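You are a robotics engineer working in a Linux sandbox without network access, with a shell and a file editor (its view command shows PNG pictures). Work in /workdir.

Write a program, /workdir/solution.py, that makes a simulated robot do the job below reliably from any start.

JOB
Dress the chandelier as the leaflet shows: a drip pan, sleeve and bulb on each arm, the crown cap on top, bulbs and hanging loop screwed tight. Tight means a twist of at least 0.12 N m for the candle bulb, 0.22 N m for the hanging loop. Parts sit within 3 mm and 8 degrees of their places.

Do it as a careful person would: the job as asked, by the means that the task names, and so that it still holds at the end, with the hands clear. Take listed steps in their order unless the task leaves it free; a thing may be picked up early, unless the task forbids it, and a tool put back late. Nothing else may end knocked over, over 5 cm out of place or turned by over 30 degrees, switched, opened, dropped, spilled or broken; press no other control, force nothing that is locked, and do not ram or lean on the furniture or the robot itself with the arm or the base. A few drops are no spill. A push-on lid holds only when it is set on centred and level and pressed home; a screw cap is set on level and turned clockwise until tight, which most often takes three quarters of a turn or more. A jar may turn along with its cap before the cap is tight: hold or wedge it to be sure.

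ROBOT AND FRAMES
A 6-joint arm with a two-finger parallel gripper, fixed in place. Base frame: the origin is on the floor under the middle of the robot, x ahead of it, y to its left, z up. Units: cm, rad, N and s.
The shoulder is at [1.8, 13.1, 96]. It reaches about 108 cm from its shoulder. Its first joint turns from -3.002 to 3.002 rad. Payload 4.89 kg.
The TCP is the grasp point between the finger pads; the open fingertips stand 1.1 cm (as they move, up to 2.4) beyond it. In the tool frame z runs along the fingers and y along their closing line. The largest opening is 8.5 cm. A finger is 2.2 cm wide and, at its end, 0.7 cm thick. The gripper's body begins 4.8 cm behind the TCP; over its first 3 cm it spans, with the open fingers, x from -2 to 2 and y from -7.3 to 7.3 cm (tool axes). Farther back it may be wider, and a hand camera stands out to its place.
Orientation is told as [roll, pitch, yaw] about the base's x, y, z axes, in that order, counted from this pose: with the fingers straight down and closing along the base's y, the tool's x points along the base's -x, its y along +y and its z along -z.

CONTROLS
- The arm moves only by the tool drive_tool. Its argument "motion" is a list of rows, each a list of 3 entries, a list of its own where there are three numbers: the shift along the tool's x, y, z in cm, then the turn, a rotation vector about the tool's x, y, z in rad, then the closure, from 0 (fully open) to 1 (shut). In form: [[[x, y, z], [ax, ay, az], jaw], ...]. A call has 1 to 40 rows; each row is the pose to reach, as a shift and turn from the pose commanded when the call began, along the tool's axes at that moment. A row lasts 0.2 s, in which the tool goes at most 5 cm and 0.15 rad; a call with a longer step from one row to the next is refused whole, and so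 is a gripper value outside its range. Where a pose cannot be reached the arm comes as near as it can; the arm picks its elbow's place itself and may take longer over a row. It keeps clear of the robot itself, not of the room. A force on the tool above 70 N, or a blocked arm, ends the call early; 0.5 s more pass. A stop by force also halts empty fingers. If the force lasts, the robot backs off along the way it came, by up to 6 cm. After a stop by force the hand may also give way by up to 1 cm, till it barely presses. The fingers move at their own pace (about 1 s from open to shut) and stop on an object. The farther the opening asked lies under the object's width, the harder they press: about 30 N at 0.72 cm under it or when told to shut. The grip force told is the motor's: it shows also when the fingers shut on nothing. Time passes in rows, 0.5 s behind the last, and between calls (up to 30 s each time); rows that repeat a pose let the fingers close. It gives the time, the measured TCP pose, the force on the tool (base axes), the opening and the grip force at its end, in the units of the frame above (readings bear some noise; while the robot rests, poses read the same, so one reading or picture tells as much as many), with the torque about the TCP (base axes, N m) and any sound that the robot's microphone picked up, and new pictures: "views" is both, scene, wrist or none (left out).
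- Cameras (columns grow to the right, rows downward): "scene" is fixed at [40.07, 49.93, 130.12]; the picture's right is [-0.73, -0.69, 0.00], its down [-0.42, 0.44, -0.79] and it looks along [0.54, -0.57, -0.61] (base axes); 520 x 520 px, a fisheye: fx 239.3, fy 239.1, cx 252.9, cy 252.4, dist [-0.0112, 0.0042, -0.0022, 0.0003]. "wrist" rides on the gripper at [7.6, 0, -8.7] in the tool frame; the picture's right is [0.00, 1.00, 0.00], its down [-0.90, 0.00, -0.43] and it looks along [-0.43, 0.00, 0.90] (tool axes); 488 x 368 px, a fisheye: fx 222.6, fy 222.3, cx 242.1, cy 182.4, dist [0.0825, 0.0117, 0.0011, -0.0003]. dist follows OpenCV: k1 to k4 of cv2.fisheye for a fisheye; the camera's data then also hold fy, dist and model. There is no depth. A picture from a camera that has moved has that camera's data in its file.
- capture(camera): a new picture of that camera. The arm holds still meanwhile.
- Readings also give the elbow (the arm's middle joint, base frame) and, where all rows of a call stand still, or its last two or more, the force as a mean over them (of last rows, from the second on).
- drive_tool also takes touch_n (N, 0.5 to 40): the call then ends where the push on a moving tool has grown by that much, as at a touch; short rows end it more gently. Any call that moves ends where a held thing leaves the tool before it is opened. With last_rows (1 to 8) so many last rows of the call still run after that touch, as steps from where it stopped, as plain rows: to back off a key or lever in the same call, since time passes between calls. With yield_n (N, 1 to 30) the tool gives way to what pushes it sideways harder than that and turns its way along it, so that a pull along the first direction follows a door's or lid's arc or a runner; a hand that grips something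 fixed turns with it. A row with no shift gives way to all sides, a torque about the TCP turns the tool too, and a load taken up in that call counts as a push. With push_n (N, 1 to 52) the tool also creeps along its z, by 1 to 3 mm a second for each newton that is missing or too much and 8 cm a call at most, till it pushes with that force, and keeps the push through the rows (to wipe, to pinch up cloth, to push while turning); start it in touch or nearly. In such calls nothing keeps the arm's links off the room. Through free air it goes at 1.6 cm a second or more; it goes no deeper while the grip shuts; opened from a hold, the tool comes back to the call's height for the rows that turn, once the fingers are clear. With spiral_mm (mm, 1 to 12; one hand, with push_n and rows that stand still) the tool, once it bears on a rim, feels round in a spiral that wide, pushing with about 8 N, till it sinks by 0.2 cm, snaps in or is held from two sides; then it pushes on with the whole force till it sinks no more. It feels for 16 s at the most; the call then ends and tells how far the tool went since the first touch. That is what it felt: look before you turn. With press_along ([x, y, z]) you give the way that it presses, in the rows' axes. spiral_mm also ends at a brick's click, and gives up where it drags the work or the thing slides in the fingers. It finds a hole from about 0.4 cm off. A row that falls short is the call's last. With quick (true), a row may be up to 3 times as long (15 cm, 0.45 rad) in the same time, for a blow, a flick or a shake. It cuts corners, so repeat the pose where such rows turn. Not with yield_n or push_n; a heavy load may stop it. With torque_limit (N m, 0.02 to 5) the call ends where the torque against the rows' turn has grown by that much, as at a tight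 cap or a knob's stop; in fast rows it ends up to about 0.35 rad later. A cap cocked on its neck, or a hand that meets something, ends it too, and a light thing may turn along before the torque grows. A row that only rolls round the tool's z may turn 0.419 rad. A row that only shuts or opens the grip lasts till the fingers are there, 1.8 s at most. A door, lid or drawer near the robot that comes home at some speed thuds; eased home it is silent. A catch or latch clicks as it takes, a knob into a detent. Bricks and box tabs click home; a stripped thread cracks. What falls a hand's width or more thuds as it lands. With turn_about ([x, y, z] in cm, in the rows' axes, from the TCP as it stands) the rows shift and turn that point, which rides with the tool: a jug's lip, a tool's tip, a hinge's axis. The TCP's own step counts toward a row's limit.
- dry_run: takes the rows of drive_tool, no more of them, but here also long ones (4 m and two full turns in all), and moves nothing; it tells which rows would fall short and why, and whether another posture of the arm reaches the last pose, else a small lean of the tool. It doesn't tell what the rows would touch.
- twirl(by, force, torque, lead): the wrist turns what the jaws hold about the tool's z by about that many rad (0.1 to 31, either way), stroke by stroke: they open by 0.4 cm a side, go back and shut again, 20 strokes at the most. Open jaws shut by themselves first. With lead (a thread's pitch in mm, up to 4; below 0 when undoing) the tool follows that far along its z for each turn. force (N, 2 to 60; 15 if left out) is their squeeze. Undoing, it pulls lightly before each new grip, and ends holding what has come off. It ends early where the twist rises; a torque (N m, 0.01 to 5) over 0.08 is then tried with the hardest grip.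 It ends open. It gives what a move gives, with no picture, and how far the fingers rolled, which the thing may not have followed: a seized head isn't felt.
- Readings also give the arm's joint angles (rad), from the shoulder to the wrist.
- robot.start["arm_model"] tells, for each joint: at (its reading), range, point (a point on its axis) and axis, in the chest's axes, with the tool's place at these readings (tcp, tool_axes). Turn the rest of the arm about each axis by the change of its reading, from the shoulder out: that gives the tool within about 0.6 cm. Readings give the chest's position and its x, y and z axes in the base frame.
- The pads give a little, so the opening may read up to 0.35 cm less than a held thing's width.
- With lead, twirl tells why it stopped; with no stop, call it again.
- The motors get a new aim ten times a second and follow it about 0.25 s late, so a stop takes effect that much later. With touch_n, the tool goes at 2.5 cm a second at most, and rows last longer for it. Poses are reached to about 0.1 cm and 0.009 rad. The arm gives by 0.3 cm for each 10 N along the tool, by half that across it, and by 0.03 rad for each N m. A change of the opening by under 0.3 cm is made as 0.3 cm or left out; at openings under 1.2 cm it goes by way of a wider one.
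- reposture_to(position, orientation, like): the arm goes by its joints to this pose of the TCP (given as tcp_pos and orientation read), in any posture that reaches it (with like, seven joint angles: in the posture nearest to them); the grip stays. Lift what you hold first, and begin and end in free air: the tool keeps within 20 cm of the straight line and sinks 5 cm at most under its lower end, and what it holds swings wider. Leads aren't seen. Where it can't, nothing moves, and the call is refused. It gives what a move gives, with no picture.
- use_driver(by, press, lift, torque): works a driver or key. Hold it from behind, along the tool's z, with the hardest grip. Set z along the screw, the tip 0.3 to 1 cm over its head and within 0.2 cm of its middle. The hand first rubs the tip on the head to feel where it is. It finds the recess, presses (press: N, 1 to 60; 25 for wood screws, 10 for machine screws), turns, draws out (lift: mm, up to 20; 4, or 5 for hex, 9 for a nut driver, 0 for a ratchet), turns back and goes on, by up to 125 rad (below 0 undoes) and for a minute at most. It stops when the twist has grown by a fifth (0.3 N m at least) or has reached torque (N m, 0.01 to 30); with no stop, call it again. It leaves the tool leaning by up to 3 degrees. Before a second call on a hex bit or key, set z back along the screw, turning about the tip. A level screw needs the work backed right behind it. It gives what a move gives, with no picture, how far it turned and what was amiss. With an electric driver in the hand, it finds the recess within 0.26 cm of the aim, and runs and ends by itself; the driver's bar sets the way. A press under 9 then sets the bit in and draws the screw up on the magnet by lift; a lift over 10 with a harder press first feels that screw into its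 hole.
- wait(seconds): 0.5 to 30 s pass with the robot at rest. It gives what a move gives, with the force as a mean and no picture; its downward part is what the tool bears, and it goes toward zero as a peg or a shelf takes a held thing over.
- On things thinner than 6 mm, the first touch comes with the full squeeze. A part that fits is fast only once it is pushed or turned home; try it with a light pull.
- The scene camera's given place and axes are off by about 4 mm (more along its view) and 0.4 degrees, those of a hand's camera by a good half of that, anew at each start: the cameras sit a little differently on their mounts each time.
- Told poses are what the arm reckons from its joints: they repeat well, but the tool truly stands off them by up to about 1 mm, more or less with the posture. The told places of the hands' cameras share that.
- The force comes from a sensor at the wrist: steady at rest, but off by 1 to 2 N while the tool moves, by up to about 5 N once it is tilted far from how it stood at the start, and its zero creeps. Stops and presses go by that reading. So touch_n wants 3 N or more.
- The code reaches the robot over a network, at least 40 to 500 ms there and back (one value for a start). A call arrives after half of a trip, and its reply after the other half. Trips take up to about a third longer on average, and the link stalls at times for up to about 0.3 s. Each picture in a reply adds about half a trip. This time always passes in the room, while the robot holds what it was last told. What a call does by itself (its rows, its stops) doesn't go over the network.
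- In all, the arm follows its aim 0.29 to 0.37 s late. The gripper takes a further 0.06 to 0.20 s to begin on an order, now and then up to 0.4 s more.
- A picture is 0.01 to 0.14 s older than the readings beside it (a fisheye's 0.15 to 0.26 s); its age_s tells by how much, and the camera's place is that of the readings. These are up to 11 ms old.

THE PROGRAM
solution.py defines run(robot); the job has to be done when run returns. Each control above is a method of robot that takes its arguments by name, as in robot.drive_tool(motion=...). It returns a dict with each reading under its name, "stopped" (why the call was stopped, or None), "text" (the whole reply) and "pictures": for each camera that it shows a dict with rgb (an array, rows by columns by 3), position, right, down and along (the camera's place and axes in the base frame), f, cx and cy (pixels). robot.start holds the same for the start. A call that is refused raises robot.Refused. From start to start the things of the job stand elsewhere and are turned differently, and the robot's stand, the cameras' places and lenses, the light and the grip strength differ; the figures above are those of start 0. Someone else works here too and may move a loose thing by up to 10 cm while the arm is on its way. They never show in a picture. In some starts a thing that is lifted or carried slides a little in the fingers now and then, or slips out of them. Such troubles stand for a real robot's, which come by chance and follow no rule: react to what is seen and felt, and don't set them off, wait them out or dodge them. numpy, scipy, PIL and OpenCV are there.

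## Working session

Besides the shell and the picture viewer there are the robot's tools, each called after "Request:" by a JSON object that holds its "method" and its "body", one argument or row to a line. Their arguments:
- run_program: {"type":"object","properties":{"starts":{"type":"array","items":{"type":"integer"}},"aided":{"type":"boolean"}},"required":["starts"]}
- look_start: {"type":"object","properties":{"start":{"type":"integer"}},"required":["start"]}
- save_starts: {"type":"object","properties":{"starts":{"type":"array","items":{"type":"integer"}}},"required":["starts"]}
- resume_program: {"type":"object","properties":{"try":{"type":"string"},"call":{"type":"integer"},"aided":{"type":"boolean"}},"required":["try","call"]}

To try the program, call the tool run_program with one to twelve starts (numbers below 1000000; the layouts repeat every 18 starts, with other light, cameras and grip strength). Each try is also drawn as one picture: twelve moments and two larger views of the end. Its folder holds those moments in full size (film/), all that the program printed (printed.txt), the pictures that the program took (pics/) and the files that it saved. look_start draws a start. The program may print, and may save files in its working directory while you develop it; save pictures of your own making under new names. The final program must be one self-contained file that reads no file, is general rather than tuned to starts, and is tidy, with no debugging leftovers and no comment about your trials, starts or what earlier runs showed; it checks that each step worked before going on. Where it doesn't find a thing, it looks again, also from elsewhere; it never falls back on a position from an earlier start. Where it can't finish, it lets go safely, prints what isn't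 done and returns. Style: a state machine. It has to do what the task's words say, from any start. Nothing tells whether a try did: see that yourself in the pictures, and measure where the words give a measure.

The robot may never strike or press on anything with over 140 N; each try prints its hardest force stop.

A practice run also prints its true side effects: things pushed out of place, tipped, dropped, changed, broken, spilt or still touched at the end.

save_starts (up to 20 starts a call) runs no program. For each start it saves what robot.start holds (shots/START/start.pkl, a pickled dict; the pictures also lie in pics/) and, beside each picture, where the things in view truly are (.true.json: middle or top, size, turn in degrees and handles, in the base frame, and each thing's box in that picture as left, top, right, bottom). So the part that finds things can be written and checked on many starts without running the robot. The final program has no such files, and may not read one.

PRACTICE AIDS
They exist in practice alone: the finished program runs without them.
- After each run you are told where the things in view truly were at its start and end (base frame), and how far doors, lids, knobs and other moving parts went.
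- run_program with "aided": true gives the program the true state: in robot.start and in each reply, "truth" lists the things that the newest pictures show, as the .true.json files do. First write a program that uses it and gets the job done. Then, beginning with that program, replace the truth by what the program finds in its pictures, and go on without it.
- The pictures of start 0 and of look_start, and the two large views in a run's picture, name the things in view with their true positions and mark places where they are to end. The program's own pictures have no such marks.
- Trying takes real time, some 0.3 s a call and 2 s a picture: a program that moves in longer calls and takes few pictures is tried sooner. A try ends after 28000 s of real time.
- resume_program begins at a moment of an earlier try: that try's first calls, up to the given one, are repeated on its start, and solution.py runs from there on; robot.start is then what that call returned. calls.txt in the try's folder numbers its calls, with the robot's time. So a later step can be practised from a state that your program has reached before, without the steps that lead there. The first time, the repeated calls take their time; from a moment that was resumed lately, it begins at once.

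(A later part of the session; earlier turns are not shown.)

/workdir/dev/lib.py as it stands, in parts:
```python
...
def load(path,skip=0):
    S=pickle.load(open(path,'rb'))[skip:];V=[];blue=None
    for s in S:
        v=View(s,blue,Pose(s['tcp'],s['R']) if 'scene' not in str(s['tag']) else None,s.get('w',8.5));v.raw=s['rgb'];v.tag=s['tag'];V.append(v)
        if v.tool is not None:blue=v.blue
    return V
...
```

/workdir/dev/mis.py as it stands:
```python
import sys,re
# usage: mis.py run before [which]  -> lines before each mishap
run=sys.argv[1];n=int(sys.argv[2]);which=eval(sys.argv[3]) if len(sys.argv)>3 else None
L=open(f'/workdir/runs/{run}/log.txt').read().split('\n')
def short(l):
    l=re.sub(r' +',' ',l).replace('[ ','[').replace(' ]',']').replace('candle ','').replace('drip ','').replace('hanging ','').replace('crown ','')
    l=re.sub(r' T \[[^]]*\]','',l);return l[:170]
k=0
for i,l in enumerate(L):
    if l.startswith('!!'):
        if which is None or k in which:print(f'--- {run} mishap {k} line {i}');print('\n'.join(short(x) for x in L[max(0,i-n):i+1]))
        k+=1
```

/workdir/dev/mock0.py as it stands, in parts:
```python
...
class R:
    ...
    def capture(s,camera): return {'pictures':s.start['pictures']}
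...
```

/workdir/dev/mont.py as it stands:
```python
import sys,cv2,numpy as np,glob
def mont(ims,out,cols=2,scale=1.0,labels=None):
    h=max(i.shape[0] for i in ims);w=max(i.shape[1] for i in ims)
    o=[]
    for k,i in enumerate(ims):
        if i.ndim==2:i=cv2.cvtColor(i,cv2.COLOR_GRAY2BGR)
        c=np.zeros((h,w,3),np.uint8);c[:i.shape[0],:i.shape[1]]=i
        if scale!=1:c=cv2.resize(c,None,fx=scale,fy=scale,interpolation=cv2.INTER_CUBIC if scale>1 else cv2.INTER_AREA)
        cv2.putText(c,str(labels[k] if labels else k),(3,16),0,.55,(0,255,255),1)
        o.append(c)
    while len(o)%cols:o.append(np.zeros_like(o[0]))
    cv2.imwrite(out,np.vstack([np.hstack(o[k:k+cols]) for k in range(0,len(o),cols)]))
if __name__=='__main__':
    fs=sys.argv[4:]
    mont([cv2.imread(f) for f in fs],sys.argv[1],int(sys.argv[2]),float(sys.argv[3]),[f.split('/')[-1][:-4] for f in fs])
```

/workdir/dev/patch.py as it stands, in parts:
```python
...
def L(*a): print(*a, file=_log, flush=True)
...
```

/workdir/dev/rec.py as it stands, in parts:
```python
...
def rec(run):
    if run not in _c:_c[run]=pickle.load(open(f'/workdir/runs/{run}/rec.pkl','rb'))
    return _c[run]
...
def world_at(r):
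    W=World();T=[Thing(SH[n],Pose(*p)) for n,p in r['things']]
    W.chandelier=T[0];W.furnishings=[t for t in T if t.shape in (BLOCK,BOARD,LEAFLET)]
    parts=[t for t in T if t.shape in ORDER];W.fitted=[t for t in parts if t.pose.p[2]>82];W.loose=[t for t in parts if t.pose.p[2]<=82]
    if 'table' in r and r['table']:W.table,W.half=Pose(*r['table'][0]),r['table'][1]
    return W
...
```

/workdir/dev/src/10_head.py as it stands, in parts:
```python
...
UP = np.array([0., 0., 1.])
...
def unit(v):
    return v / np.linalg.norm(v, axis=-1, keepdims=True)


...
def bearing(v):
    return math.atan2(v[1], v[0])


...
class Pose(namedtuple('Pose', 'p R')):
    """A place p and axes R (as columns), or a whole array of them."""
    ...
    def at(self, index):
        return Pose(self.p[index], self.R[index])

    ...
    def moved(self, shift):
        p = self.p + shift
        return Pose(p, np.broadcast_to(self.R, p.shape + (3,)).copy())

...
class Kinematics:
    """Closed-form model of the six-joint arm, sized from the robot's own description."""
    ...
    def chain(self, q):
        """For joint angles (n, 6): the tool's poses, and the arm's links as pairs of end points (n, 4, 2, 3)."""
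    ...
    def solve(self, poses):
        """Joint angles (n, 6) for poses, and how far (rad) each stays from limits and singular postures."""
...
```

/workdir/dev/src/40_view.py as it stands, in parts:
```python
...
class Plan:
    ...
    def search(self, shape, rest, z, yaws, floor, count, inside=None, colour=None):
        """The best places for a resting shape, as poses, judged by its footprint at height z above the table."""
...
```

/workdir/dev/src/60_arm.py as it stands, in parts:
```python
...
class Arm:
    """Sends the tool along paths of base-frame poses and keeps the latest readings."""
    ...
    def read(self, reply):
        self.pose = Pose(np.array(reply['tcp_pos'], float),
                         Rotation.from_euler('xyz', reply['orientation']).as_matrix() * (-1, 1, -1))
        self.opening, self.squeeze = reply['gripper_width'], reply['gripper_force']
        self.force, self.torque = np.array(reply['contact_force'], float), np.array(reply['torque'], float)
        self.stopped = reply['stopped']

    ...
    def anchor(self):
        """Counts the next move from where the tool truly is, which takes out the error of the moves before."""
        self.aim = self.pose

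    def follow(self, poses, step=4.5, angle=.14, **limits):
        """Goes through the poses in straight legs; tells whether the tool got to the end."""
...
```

```bash
cd /workdir/dev; python3 mis.py 021_start13 7 [0]; python3 mis.py 021_start13 11 [1]; grep -E "^   (seat|pick)" ../runs/021_start13/log.txt | cut -c1-200; python3 - <<'E'
import cv2,glob
from mont import mont
f=sorted(glob.glob('/workdir/runs/021_start7/film/*'));g=sorted(glob.glob('/workdir/runs/021_start13/film/*'));print(f,g)
E
```

```text
--- 021_start13 mishap 0 line 87
== grip call 78 clock 244.5 pan fitted 0 
 fit pic24 pan match 0.66 seen 1.00 at [82.76 41.46 74.8] moved [-0.1 -0.11 0.] [0. -0. 0.] T[82.8, 41.3, 74.8] 151.0 0 d=[0.04 -0.16 -0.]
 #80 n3 touch_ [82.75 41.39 76.25] e [-0.01 -0.07 0.01] [-2 -4 0] F [0.3 1. 0.2] w 7.36 0.0 
 #81 n3 [82.75 41.4 76.26] e [-0.01 -0.06 0.02] [-2 -4 0] F [0.4 0.6 0.1] w 5.47 17.4 
 #82 n14 touch_ [82.75 41.44 82.36] e [-0.01 -0.02 0.02] [-2 -4 0] F [0.6 0.5 -1.] w 5.47 17.0 
== carry call 82 clock 251.3 pan fitted 0 
 #83 n25 [85.39 33.41 86.14] e [-2.21 20.15 -8.6] [-2 -1 -247] F [0.4 0.7 -0.4] w 5.12 0.0 row 8: the held thing left the tool; the commanded
!! MISHAP carry Mishap('stopped in row 8: the held thing left the tool; the commanded pose is now the measured one')
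--- 021_start13 mishap 1 line 255
== check call 203 clock 583.9 sleeve fitted 5 
 fit pic56 sleeve match 0.94 seen 1.00 at [86.45 9.98 86.82] moved [0.03 -0.05 0.12] [-0.2 -0. 0.] T[86.4, 9.9, 86.7] -122.0 0 d=[-0.05 -0.08 -0.12]
== choose call 204 clock 583.9 sleeve fitted 5 
== approach call 204 clock 583.9 sleeve fitted 5 
 pick aside=False cost 0.3 h 4.4 w 2.5 pitch 40 open 4.3 at [81.92 11.74 77.55]
 #205 n3 [86.59 10.95 95.43] e [-0. -0.04 -0.03] [1 -2 1] F [0. 0.1 0.9] w 4.45 0.1 
 #206 n15 [78.66 9.89 102.45] e [-0.01 -0.02 -0.01] [1 -2 1] F [-0.2 0. 0.6] w 4.45 0.0 
 #207 n37 [79.71 12.98 91.74] e [-0.08 0.01 -0.01] [0 5 2] F [-0.3 -0.5 -0.5] w 4.45 0.0 
 #208 n7 [79.73 12.99 84.77] e [-0.06 0.02 0.02] [0 5 2] F [-1.1 0.3 -0.7] w 4.45 0.1 
 fit pic57 sleeve match 0.86 seen 1.00 at [82.1 11.69 77.55] moved [0.18 -0.06 0.] [0. 0. -0.] T[81.9, 11.6, 77.5] -167.0 0 d=[-0.2 -0.09 -0.05]
 #210 n17 touch_ [80.74 11.42 81.03] e [-0.87 -0.55 1.45] [6 -15 3] F [-0.6 0.1 -0.8] w 4.45 0.0 row 17: the arm was blocked (forearm on something 
!! MISHAP approach Mishap('the fingers touched something on the way to the sleeve')
   seat [ 0.06 -0.03 -0.33] [ 0.49 -2.11  2.21] chandelier [76.53  0.11 74.  ] loose 14 pics 16 awkward [('hanging loop', array([90.56, -5.44, 74.99])), ('candle bulb', array([ 63.21, -11.37,  75.73])
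   pick aside=True cost 2.6 h 3.9 w 4.15 pitch -10 open 6.0 at [90.56 -5.44 74.99]
   pick aside=True cost 1.2 h 0.7 w 1.3 pitch 100 open 3.1 at [ 63.21 -11.37  75.73]
   pick aside=False cost 0.6 h 1.3 w 5.55 pitch 0 open 7.3 at [82.75 41.44 74.96]
   seat [ 0.06 -0.03 -0.33] [ 0.49 -2.11  2.21] chandelier [76.53  0.11 74.  ] loose 14 pics 36 awkward []
   pick aside=False cost 0.6 h 1.3 w 5.55 pitch 0 open 7.3 at [61.38 44.63 74.96]
   pick aside=False cost 0.6 h 1.3 w 5.55 pitch 0 open 7.3 at [82.35 30.15 74.96]
   pick aside=False cost 0.6 h 1.3 w 5.55 pitch 0 open 7.3 at [ 80.62 -39.46  74.96]
   pick aside=False cost 0.6 h 1.3 w 5.55 pitch 0 open 7.3 at [75.07 50.1  74.96]
   pick aside=False cost 0.2 h 6.0 w 2.5 pitch 10 open 4.3 at [58.54 33.95 77.55]
   pick aside=False cost 0.3 h 4.4 w 2.5 pitch 40 open 4.3 at [81.92 11.74 77.55]
   seat [ 0.06 -0.03 -0.33] [ 0.49 -2.11  2.21] chandelier [76.53  0.11 74.  ] loose 9 pics 69 awkward []
   pick aside=False cost 0.3 h 4.4 w 2.5 pitch 40 open 4.3 at [81.93 11.75 77.55]
   seat [ 0.06 -0.03 -0.33] [ 0.49 -2.11  2.21] chandelier [76.53  0.11 74.  ] loose 9 pics 82 awkward []
   pick aside=False cost 0.3 h 4.4 w 2.5 pitch 40 open 4.3 at [81.93 11.77 77.55]
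['/workdir/runs/021_start7/film/00_0s.png', '/workdir/runs/021_start7/film/01_41s.png', '/workdir/runs/021_start7/film/02_78s.png', '/workdir/runs/021_start7/film/03_139s.png', '/workdir/runs/021_start7/film/04_190s.png', '/workdir/runs/021_start7/film/05_276s.png', '/workdir/runs/021_start7/film/06_349s.png', '/workdir/runs/021_start7/film/07_486s.png', '/workdir/runs/021_start7/film/08_611s.png', '/workdir/runs/021_start7/film/09_845s.png', '/workdir/runs/021_start7/film/10_995s.png', '/workdir/runs/021_start7/film/11_1141s.png'] ['/workdir/runs/021_start13/film/00_0s.png', '/workdir/runs/021_start13/film/01_28s.png', '/workdir/runs/021_start13/film/02_68s.png', '/workdir/runs/021_start13/film/03_104s.png', '/workdir/runs/021_start13/film/04_139s.png', '/workdir/runs/021_start13/film/05_176s.png', '/workdir/runs/021_start13/film/06_245s.png', '/workdir/runs/021_start13/film/07_305s.png', '/workdir/runs/021_start13/film/08_390s.png', '/workdir/runs/021_start13/film/09_487s.png', '/workdir/runs/021_start13/film/10_643s.png', '/workdir/runs/021_start13/film/11_792s.png']
```

```bash
cd /workdir/dev; cat p1.py | head -8; cat > a1.py <<'E'
from rec import *
def kin(i):return Kinematics(pickle.load(open(f'/workdir/shots/{i}/start.pkl','rb')))
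for run,st,n,p in (('021_start13',13,57,(80.74,11.42,81.03)),('021_start7',7,16,None)):
    r=rec(run)[n-1];W=world_at(r);K=kin(st);pose=Pose(*r['tool'])
    if p:pose=Pose(np.array(p),pose.R)
    q,sl=K.solve(pose);P,links=K.chain(q);print(q,sl,K.upper,K.fore,K.side,K.link,K.hand,K.origin)
    for a,b in links[0]:
        pts=np.linspace(a,b,60)
        for t in [W.chandelier]+W.furnishings[-1:]:
            S=t.spheres;d=np.linalg.norm(pts[:,None]-S[:,:3],axis=2)-S[:,3];i,j=np.unravel_index(d.argmin(),d.shape)
            if d.min()<12:print(a,b,t.shape.name,round(d.min(),2),'at',i/59,S[j,:3],'dir',S[j,:3]-pts[i])
m=pickle.load(open(f'/workdir/shots/13/start.pkl','rb'))['arm_model'];print({k:np.round(v,2).tolist() for k,v in m.items()})
mont([cv2.imread(f) for f in ('/workdir/runs/021_start13/film/10_643s.png','/workdir/runs/021_start7/film/02_78s.png')],'m.png',2,1)
E
python3 a1.py; grep -n "blocked" ../runs/021_start*/log.txt | cut -c1-200
```

```text
from p0 import *
def kin(i):return Kinematics(pickle.load(open(f'/workdir/shots/{i}/start.pkl','rb')))
def sim(i):
    W=world_pkl(i);P=Planner(kin(i),W);t0=time.time();o=f'{i}:'
    for shape in ORDER:
        c=[t for t in W.loose if t.shape is shape]
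        ps=[p for p in (P.fetch(t) for t in c) if p] or [p for p in (P.fetch(t,True) for t in c) if p]
        if not ps:
[[0.093 0.812 1.679 3.088 1.95  0.496]] [0.841] 42.49792889119322 39.20077785901882 13.404021 10.00003790844882 24.211010665414065 [ 6.01  0.   96.  ]
[ 36.721   2.862 125.235] [60.341  5.063 94.027] chandelier 8.28 at 1.0 [66.203  9.575 89.577] dir [ 5.862  4.512 -4.45 ]
[60.527  3.072 94.027] [59.097 18.41  94.027] chandelier 7.22 at 0.4067796610169492 [66.027 10.    89.577] dir [ 6.082  0.688 -4.45 ]
[57.449 18.256 92.904] [67.337 19.178 99.641] chandelier 10.9 at 0.3898305084745763 [66.202 10.424 89.577] dir [ 4.898 -8.191 -5.954]
[ 66.23   19.818 101.178] [73.98  15.333 90.416] chandelier 8.03 at 0.8813559322033898 [67.051 10.425 89.577] dir [-6.01  -5.44  -2.117]
[[-0.707  1.329  0.345  1.635  1.616  0.671]] [0.195] 42.503104404499595 39.20089922423675 13.402341999999999 9.999894871507943 24.198016760652163 [ 5.98  0.   96.02]
[ 37.351 -26.807 106.206] [ 66.996 -52.14  102.188] chandelier 5.67 at 0.8135593220338984 [ 64.793 -43.494  99.521] dir [ 3.324  3.923 -3.417]
[ 65.697 -53.66  102.188] [ 75.703 -41.951 102.188] chandelier 7.26 at 0.4576271186440678 [ 64.793 -43.494  99.521] dir [-5.483  4.808 -2.667]
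[ 74.183 -40.653 102.264] [ 83.299 -48.443 101.806] chandelier 8.66 at 0.0 [ 68.543 -43.496  95.701] dir [-5.64  -2.843 -6.564]
[ 83.416 -48.424 103.802] [ 82.6   -48.555  89.827] chandelier 5.39 at 1.0 [ 79.217 -43.926  89.581] dir [-3.384  4.63  -0.246]
[ 83.416 -48.424 103.802] [ 82.6   -48.555  89.827] leaflet 10.47 at 1.0 [ 92.456 -49.205  83.239] dir [ 9.856 -0.65  -6.587]
../runs/021_start13/log.txt:255:   #210 n17 touch_ [80.74 11.42 81.03] e [-0.87 -0.55  1.45] [  6 -15   3] F [-0.6  0.1 -0.8] T [-0.03 -0.06  0.01] w 4.45 0.0 row 17: the arm was blocked (forearm on s
../runs/021_start13/log.txt:285:   #244 n17 touch_ [80.63 11.55 81.25] e [-0.98 -0.42  1.66] [ -1 -13  -1] F [-0.3  0.2 -0.3] T [ 0.02 -0.01 -0.05] w 4.35 0.2 row 16: the arm was blocked (forearm on s
../runs/021_start13/log.txt:315:   #278 n17 touch_ [80.66 11.52 81.01] e [-0.94 -0.44  1.42] [  5 -16   3] F [-0.6  0.  -0.7] T [ 0.01 -0.07 -0.02] w 4.32 0.0 row 17: the arm was blocked (forearm on s
../runs/021_start7/log.txt:33:!! MISHAP grip Mishap('the way out is blocked')Traceback (most recent call last):
  File "/workdir/dev/a1.py", line 12, in <module>
    m=pickle.load(open(f'/workdir/shots/13/start.pkl','rb'))['arm_model'];print({k:np.round(v,2).tolist() for k,v in m.items()})
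                                                                                   ~~~~~~~~^^^^^
    return _wrapfunc(a, 'round', decimals=decimals, out=out)
    return _wrapit(obj, method, *args, **kwds)
    result = getattr(arr, method)(*args, **kwds)
numpy._core._exceptions._UFuncOutputCastingError: Cannot cast ufunc 'multiply' output from dtype('float64') to dtype('bool') with casting rule 'same_kind'
```

View /workdir/dev/m.png

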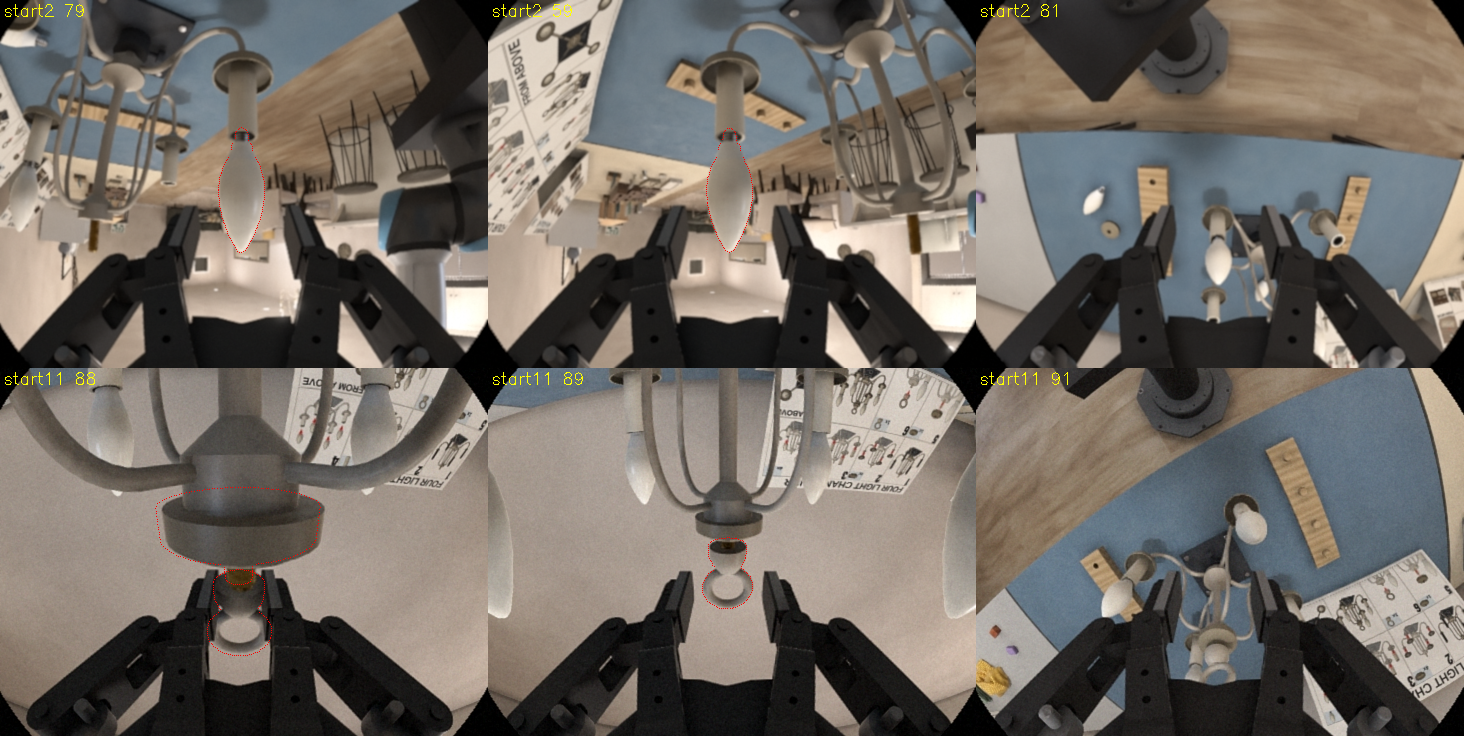

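```bash
cd /workdir; cat > solution.py <<'E'
import numpy as np
def run(robot):
    print(robot.start['text'][-900:])
    r=robot.capture(camera='scene')
E
cd dev; python3 - <<'E'
import pickle,numpy as np
m=pickle.load(open(f'/workdir/shots/13/start.pkl','rb'))['arm_model']
for k,v in m.items():print(k,v)
E
```

```text
at [-0.69831, -0.09163, 0.0, 1.50343, 1.41302, 1.57115, -0.69866]
range [[-2.96706, 2.96706], [-1.65806, 1.95477], [0.0, 0.0], [0.03491, 2.86234], [-1.15192, 4.76475], [-2.96706, 2.96706], [-3.05433, 3.05433]]
point [[6.0, 0.0, 0.0], [14.87, 10.57, 0.0], [14.87, 10.57, 0.0], [3.47, 3.03, 42.32], [33.12, -21.85, 48.53], [41.29, -12.12, 48.53], [48.95, -18.56, 38.54]]
axis [[0.0, 0.0, 1.0], [0.6429, 0.766, 0.0], [0.0, 0.0, 0.0], [0.6429, 0.766, 0.0], [-0.6429, -0.766, 0.0], [-0.766, 0.6429, -0.0011], [0.0006, -0.001, -1.0]]
slides [False, False, False, False, False, False, False]
tcp [48.96, -18.57, 24.33]
tool_axes [[-1.0, -0.0005, -0.0006], [-0.0005, 1.0, -0.001], [0.0006, -0.001, -1.0]]
```

Request:
{"method": "resume_program", "body": {
  "try": "021_start13",
  "call": 210
}}

```text
start 13: the program ran to its end; ended at 605 s after 1 calls; force stops 0; side effects: none; picture: runs/022_start13/film.png
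truly, at the start (base frame, cm): drip pan middle [61.4, 44.5, 74.8], turned 41.0 degrees; candle sleeve middle [64.9, 22.2, 77.5], turned -18.0 degrees; drip pan middle [82.8, 41.3, 74.8], turned 151.0 degrees; candle sleeve middle [81.9, 11.6, 77.5], turned -167.0 degrees; drip pan middle [75.1, 49.9, 74.8], turned 95.0 degrees; candle sleeve middle [58.6, 33.8, 77.5], turned 71.0 degrees; drip pan middle [80.6, -39.5, 74.8], turned 158.0 degrees; candle sleeve middle [66.7, 13.8, 77.5], turned -77.0 degrees; crown cap middle [79.8, -13.8, 74.7], turned 124.0 degrees; candle bulb middle [63.3, -11.4, 75.7], turned 120.0 degrees; candle bulb middle [69.3, -41.1, 75.7], turned -156.0 degrees; candle bulb middle [98.0, -35.8, 75.7], turned 128.0 degrees; candle bulb middle [64.7, 0.1, 75.7], turned 157.0 degrees; hanging loop middle [90.6, -5.5, 75.0], turned 50.0 degrees
truly, at the end (base frame, cm): drip pan middle [86.4, 9.9, 83.6], turned 38.0 degrees; candle sleeve middle [64.9, 22.2, 77.5], turned -18.0 degrees; candle sleeve middle [81.9, 11.6, 77.5], turned -167.0 degrees; candle sleeve middle [86.4, 9.9, 86.7], turned -122.0 degrees; candle sleeve middle [66.7, 13.8, 77.5], turned -77.0 degrees; crown cap middle [79.8, -13.8, 74.7], turned 124.0 degrees; candle bulb middle [63.2, -48.3, 75.7], turned -104.0 degrees; candle bulb middle [71.6, -46.4, 75.7], turned -158.0 degrees; candle bulb middle [98.0, -35.8, 75.7], turned 128.0 degrees; candle bulb middle [64.7, 0.1, 75.7], turned 157.0 degrees; hanging loop middle [69.7, 33.0, 75.0], turned -133.0 degrees; peg board middle [80.3, 20.0, 75.3], turned -90.0 degrees; chandelier leaflet middle [107.8, 22.2, 87.3], turned -90.0 degrees; bulb block middle [79.4, -24.7, 75.3], turned -103.0 degrees
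clock: 604.6
tcp_pos: [80.75, 11.42, 81.02]
orientation: [0.017, -0.709, -0.532]
contact_force: [-0.6, 0.1, -0.8]
mean force: [-0.51, -0.14, -0.93]
torque: [-0.03, -0.06, 0.01]
gripper_width: 4.45
gripper_force: 0.0
joint angles: [0.091, 0.815, 0.0, 1.688, 3.121, 1.946, 0.497]
elbow: [36.8, 3.51, 125.1]
joints allow a turn about the tool's z of: [2.443, -3.491]
the forearm leant on something, up to 81 N
chest position: [0.02, 0.01, 96.0]
chest axes: [[1.0, 0.0, -0.0001], [0.0, 1.0, 0.0], [0.0001, 0.0, 1.0]]
hardest press of base, trunk or arm so far: 80 N
stops so far: 1
stopped in row 17: the arm was blocked (forearm on something outside); the commanded pose is now the measured one
```

```bash
cd /workdir/runs/022_start13; ls . film pics; cd /workdir/dev; python3 - <<'E'
import cv2,glob
from mont import mont
a=cv2.imread(sorted(glob.glob('/workdir/runs/022_start13/film/*'))[-1]);b=cv2.imread(sorted(glob.glob('/workdir/runs/022_start13/pics/*scene.png'))[-1]);print(a.shape,b.shape)
mont([cv2.resize(a,None,fx=700/a.shape[0],fy=700/a.shape[0]),cv2.resize(b,(700,700))],'m.png',2,1)
E
```

```text
.:
calls.txt
film
film.png
pics
printed.txt
solution.py

film:
00_0s.png
01_28s.png
02_57s.png
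03_96s.png
04_127s.png
05_166s.png
06_215s.png
07_274s.png
08_347s.png
09_435s.png
10_545s.png
11_605s.png

pics:
254_scene.json
254_scene.png
(400, 640, 3) (520, 520, 3)
```

View /workdir/dev/m.png

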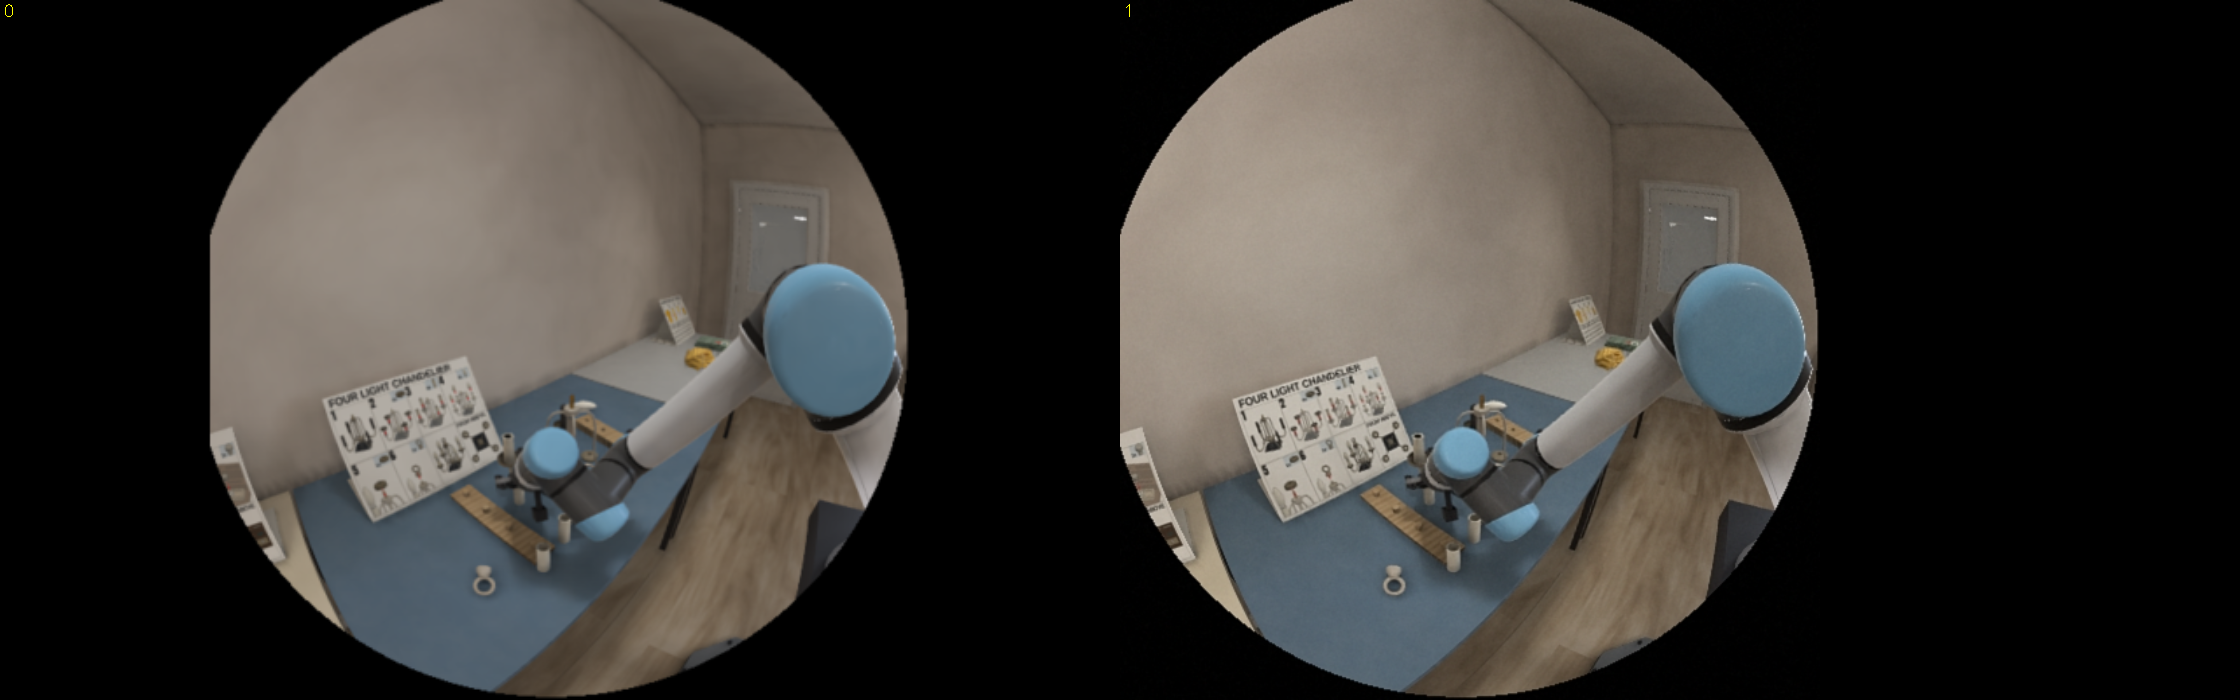

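```bash
cd /workdir/dev; cat > probe.py <<'E'

def run(robot):
    np.set_printoptions(precision=1,suppress=True)
    K=Kinematics(robot.start);arm=Arm(robot);S=np.array([64.7,-43.5,99.92]);last={}
    _r=arm.read
    def rd(rep):last.update(rep);last['t']=rep['text'];_r(rep)
    arm.read=rd
    def joints(beyond,lat,z,pitch,q5,q6):
        w=(S-K.origin)[:2];D=np.linalg.norm(w);q1=bearing(w)-math.asin(lat/D);r=math.sqrt(D*D-lat*lat)-beyond;h=z-K.origin[2]
        q3=math.acos((r*r+h*h-K.upper**2-K.fore**2)/(2*K.upper*K.fore));q2=math.atan2(r,h)-math.atan2(K.fore*math.sin(q3),K.upper+K.fore*math.cos(q3))
        return np.array([q1,q2,q3,q2+q3-pitch,q5,q6])
    def now():return np.array(robot_q())[K.LIVE]
    def robot_q():return last.get('joint angles') or robot.start['joint angles']
    def go(q):
        a=K.solve(arm.aim)[0][0];n=2+int(abs(q-a)@(90,90,60,30,30,12)/3);P=K.chain(np.linspace(a,q,n))[0]
        return arm.follow([P.at(i) for i in range(1,n)])
    arm.follow([arm.aim.moved(UP*(125-arm.aim.p[2]))])
    A=[(b,l,-1.57,.5,0) for b,l in ((-6,0),(-6,3),(-6,-3),(-3,0),(0,0),(0,3),(0,-3),(0,-6),(0,-8),(3,0),(5,0),(7,0),(9,0),(4,4),(4,-4),(0,7),(0,10),(0,13.4),(0,16),(0,18),(3,13.4),(5,13.4))]
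    B=[(b,l,0,.45,3.0) for b,l in ((-3,13.4),(-6,13.4),(-8,13.4),(5,13.4),(10,13.4),(13,13.4),(15,13.4),(10,9),(10,7),(10,5),(10,18),(10,21),(10,24))]
    for beyond,lat,pitch,q5,q6 in A+B:
        ok=go(joints(beyond,lat,113,pitch,q5,q6));hit=False
        if not ok:print('short',beyond,lat,arm.stopped);continue
        for z in np.arange(108,98.9,-.8):
            arm.anchor();go(joints(beyond,lat,z,pitch,q5,q6));q=np.array(last['joint angles'])[K.LIVE];P,L=K.chain(q[None]);end=L[0,0,1]
            if end[2]-z>.35 or arm.stopped or 'leant' in last['t']:hit=True;break
        f=unit(end-L[0,0,0]);side=unit(L[0,1,1]-L[0,1,0]);d=S-end;lk=unit(L[0,2,1]-L[0,2,0]);wr=L[0,2,1];tz=P.R[0,:,2]
        print(beyond,lat,pitch,'hit' if hit else 'none','fore',np.array([d@f,d@side,d@np.cross(side,f)]),'link',np.array([d@lk,d@side-K.side,d@np.cross(side,lk)]),'tool',round((S-wr)@tz,1),round(np.linalg.norm(np.cross(S-wr,tz)),1),[l for l in last['t'].split('\n') if 'leant' in l])
        arm.anchor();go(joints(beyond,lat,113,pitch,q5,q6))
E
cat src/10_head.py src/20_hand.py src/60_arm.py probe.py > ../solution.py
```

```text
(no output)
```

Request:
{"method": "run_program", "body": {
  "starts": [7],
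  "aided": true
}}

```text
start 7: the program ran to its end; ended at 465 s after 311 calls; force stops 1, the hardest at 77 N; side effects: none; picture: runs/023_start7/film.png
truly, at the start (base frame, cm): drip pan middle [85.1, -2.3, 74.8], turned -46.0 degrees; candle sleeve middle [74.1, -11.2, 77.5], turned 57.0 degrees; drip pan middle [67.4, -25.8, 74.8], turned 57.0 degrees; candle sleeve middle [46.2, -34.3, 77.5], turned -63.0 degrees; drip pan middle [91.4, -25.4, 74.8], turned 118.0 degrees; candle sleeve middle [60.8, -54.5, 77.5], turned -146.0 degrees; drip pan middle [68.3, -72.5, 74.8], turned 129.0 degrees; candle sleeve middle [75.7, -56.2, 77.5], turned 65.0 degrees; crown cap middle [71.6, -60.1, 74.7], turned -45.0 degrees; candle bulb middle [32.5, -67.0, 75.7], turned 176.0 degrees; candle bulb middle [26.1, -63.0, 75.7], turned -168.0 degrees; candle bulb middle [75.0, -48.3, 75.7], turned 9.0 degrees; candle bulb middle [82.2, -49.8, 75.7], turned 12.0 degrees; hanging loop middle [45.9, -81.5, 75.0], turned -162.0 degrees
truly, at the end (base frame, cm): drip pan middle [85.1, -2.3, 74.8], turned -46.0 degrees; candle sleeve middle [74.1, -11.2, 77.5], turned 57.0 degrees; drip pan middle [67.4, -25.8, 74.8], turned 57.0 degrees; candle sleeve middle [46.2, -34.3, 77.5], turned -63.0 degrees; drip pan middle [91.4, -25.4, 74.8], turned 118.0 degrees; candle sleeve middle [60.8, -54.5, 77.5], turned -146.0 degrees; drip pan middle [68.3, -72.5, 74.8], turned 129.0 degrees; candle sleeve middle [75.7, -56.2, 77.5], turned 65.0 degrees; crown cap middle [71.6, -60.1, 74.7], turned -45.0 degrees; candle bulb middle [32.5, -67.0, 75.7], turned 176.0 degrees; candle bulb middle [26.1, -63.0, 75.7], turned -168.0 degrees; candle bulb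 middle [75.0, -48.3, 75.7], turned 9.0 degrees; candle bulb middle [82.2, -49.8, 75.7], turned 12.0 degrees; hanging loop middle [45.9, -81.5, 75.0], turned -162.0 degrees; peg board middle [78.8, -25.8, 75.3], turned -135.0 degrees; chandelier leaflet middle [109.4, -37.5, 87.3], turned -133.0 degrees
 forearm leant on something, up to 8 N']
9 0 -1.57 none fore [ 6.9  0.1 -6. ] link [  0.7 -13.3   9.1] tool -7.4 17.1 []
4 4 -1.57 hit fore [5.6 4.2 2.8] link [-5.  -9.2  3.8] tool -6.3 16.9 ['the forearm leant on something, up to 18 N']
4 -4 -1.57 hit fore [ 5.  -4.1  0.5] link [ -2.8 -17.5   4.1] tool -13.4 17.6 ['the forearm leant on something, up to 22 N']
0 7 -1.57 hit fore [1.6 7.1 4.1] link [-4.4 -6.3 -0. ] tool -5.5 14.7 ['the forearm leant on something, up to 17 N']
0 10 -1.57 hit fore [ 1.8 10.   5.5] link [-5.8 -3.4 -0.2] tool -3.1 15.8 ['the forearm leant on something, up to 17 N']
0 13.4 -1.57 hit fore [ 2.1 13.4  5.4] link [-5.8 -0.  -0. ] tool -0.0 15.8 ['the forearm leant on something, up to 19 N']
0 16 -1.57 hit fore [ 2.3 16.   5.3] link [-5.8  2.6  0.2] tool 2.4 15.8 ['the forearm leant on something, up to 4 N']
0 18 -1.57 hit fore [ 0.9 18.3  2.1] link [-2.3  4.8 -0.1] tool 4.2 12.6 ['the forearm leant on something, up to 41 N']
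3 13.4 -1.57 hit fore [ 5.2 13.3  3.9] link [-5.8 -0.1  3. ] tool 1.3 16.0 ['the forearm leant on something, up to 15 N']
5 13.4 -1.57 hit fore [ 5.5 13.5 -0.5] link [-2.4  0.1  4.9] tool 2.5 13.1 ['the forearm leant on something, up to 14 N']
-3 13.4 0 hit fore [-1.6 13.4  5. ] link [-3.1 -0.   4.2] tool 1.8 13.6 ['the forearm leant on something, up to 50 N']
-6 13.4 0 hit fore [-5.1 13.4  4.5] link [-5.9 -0.   3.2] tool 1.4 16.2 ['the forearm leant on something, up to 6 N']
-8 13.4 0 none fore [-8.  13.4  0.8] link [-8.  -0.  -0.7] tool -0.3 18.0 []
5 13.4 0 hit fore [ 6.1 13.4  1. ] link [ 4.9 -0.   3.8] tool 1.7 6.2 ['the forearm leant on something, up to 25 N']
10 13.4 0 hit fore [10.7 13.4 -1.9] link [ 9.9 -0.   4.5] tool 2.0 4.1 ['the wrist leant on something, up to 27 N']
13 13.4 0 hit fore [11.9 13.4 -5.9] link [13. -0.  3.] tool 1.3 4.0 ['the wrist leant on something, up to 48 N']
15 13.4 0 hit fore [11.5 13.4 -9.6] link [14.9 -0.   0.8] tool 0.3 5.0 ['the wrist leant on something, up to 19 N']
10 9 0 hit fore [ 9.7  9.  -3.9] link [10.1 -4.4  2.6] tool -2.8 4.3 ['the wrist leant on something, up to 5 N']
10 7 0 hit fore [ 8.5  7.  -5.2] link [ 9.9 -6.4  1. ] tool -5.4 3.7 ['the wrist leant on something, up to 7 N']
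10 5 0 none fore [ 7.3  5.1 -6.7] link [ 9.9 -8.3 -0.8] tool -7.8 2.9 []
10 18 0 hit fore [12.2 17.6  0. ] link [10.   4.2  6.9] tool 7.0 4.1 []
10 21 0 hit fore [13.  20.6  1.4] link [10.   7.2  8.4] tool 10.3 4.1 []
10 24 0 hit fore [15.6 21.9  7.1] link [ 9.4  8.5 14.3] tool 15.0 7.2 []
```

```bash
cd /workdir; head -12 runs/023_start7/printed.txt | cut -c1-130
```

```text
-6 0 -1.57 hit fore [-5.2  0.1  6.2] link [ -5.5 -13.3  -6. ] tool -14.5 15.5 ['the forearm leant on something, up to 35 N']
-6 3 -1.57 hit fore [-5.3  3.   5.4] link [ -4.6 -10.4  -6. ] tool -12.0 14.6 ['the forearm leant on something, up to 22 N']
-6 -3 -1.57 hit fore [-5.1 -3.1  5.6] link [ -4.8 -16.5  -5.9] tool -17.3 15.0 ['the forearm leant on something, up to 29 N']
-3 0 -1.57 hit fore [-1.5  0.1  6.2] link [ -5.6 -13.3  -3. ] tool -13.1 16.1 ['the forearm leant on something, up to 51 N']
0 0 -1.57 hit fore [ 1.9 -0.   6. ] link [ -6.3 -13.4  -0.3] tool -12.0 17.4 ['the forearm leant on something, up to 42 N']
0 3 -1.57 hit fore [2.2 3.  5.8] link [ -6.2 -10.4   0.2] tool -9.0 17.0 ['the forearm leant on something, up to 20 N']
0 -3 -1.57 hit fore [ 1.8 -3.1  5. ] link [ -5.3 -16.5   0. ] tool -14.5 17.2 ['the forearm leant on something, up to 21 N']
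0 -6 -1.57 hit fore [ 0.2 -6.   0.5] link [ -0.6 -19.4  -0. ] tool -17.1 14.0 ['the forearm leant on something, up to 27 N']
0 -8 -1.57 none fore [-0.3 -7.9 -0.6] link [  0.7 -21.3   0. ] tool -18.7 13.8 []
3 0 -1.57 hit fore [ 5.4 -0.   4.3] link [ -6.1 -13.4   3.3] tool -10.2 18.6 ['the forearm leant on something, up to 20 N']
5 0 -1.57 hit fore [6.8 0.1 2.4] link [ -5.2 -13.3   5. ] tool -9.3 18.7 ['the forearm leant on something, up to 15 N']
7 0 -1.57 hit fore [ 6.9 -0.  -2.2] link [ -1.8 -13.4   7. ] tool -8.4 17.3 ['the forearm leant on something, up to 8 N']
```

```bash
cd /workdir/dev
cat > inhand.py <<'E'
import sys,re,glob
import numpy as np
for f in sorted(glob.glob(f'/workdir/runs/{sys.argv[1]}*/log.txt')):
    L=open(f).read().split('\n');o=[]
    for i,l in enumerate(L):
        if l.startswith('== align'):
            m=re.search(r'pic(\d+) \w+ (\w+) match (\S+) seen (\S+).* (\d+) d=\[(.*)\]',L[i+1])
            if m:
                d=np.linalg.norm(np.array(m[6].split(),float));o.append(f"{m[2][0]}{m[1]}:{m[3][1:]}"+(f'(d{d:.2f},t{m[5]})' if d>.27 or int(m[5])>2 else ''))
    print(f.split('/')[3],' '.join(o))
E
python3 inhand.py 021; python3 rec.py "[('021_start9',102),('021_start9',86),('021_start7',66),('021_start2',58),('021_start1',97),('021_start11',69)]" 1
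```

```text
021_start1 p29:.92 p33:.85 p37:.80 p41:.70 s45:.78 s49:.77 s53:.80 s57:.83 b75:.29 b76:.16 b86:.39 b96:.37 b103:.28 b104:.18 c114:.76 l118:.74
021_start11 p21:.79 p25:.86 p29:.85 p33:.39 s37:.72 s41:.93 s45:.57 s49:.85 b53:.32 b60:.20(d0.29,t0) b67:.31 b77:.30 c84:.85 l88:.44
021_start13 p39:.71 p43:.64 p47:.81 p51:.77 s55:.76
021_start2 p26:.73 p30:.55 p34:.79 p38:.77 s42:.74 s46:.91 s50:.81 s54:.73 b58:.14 b78:.25 b98:.26 b108:.21
021_start7 p23:.57 p27:.54 p31:.39 p35:.80 s39:.84 s43:.30 s47:.53 s51:.69 b55:.11 b72:.24
021_start9 p55:.41 p59:.86 p78:.75 p82:.52 s86:.84 s90:.47 s94:.84 s98:.43 b102:.15
```

```bash
cd /workdir/dev; python3 rec.py "[('021_start9',102),('021_start7',55),('021_start1',75),('021_start11',60),('021_start7',43),('021_start7',31)]" 1
```

```text
(no output)
```

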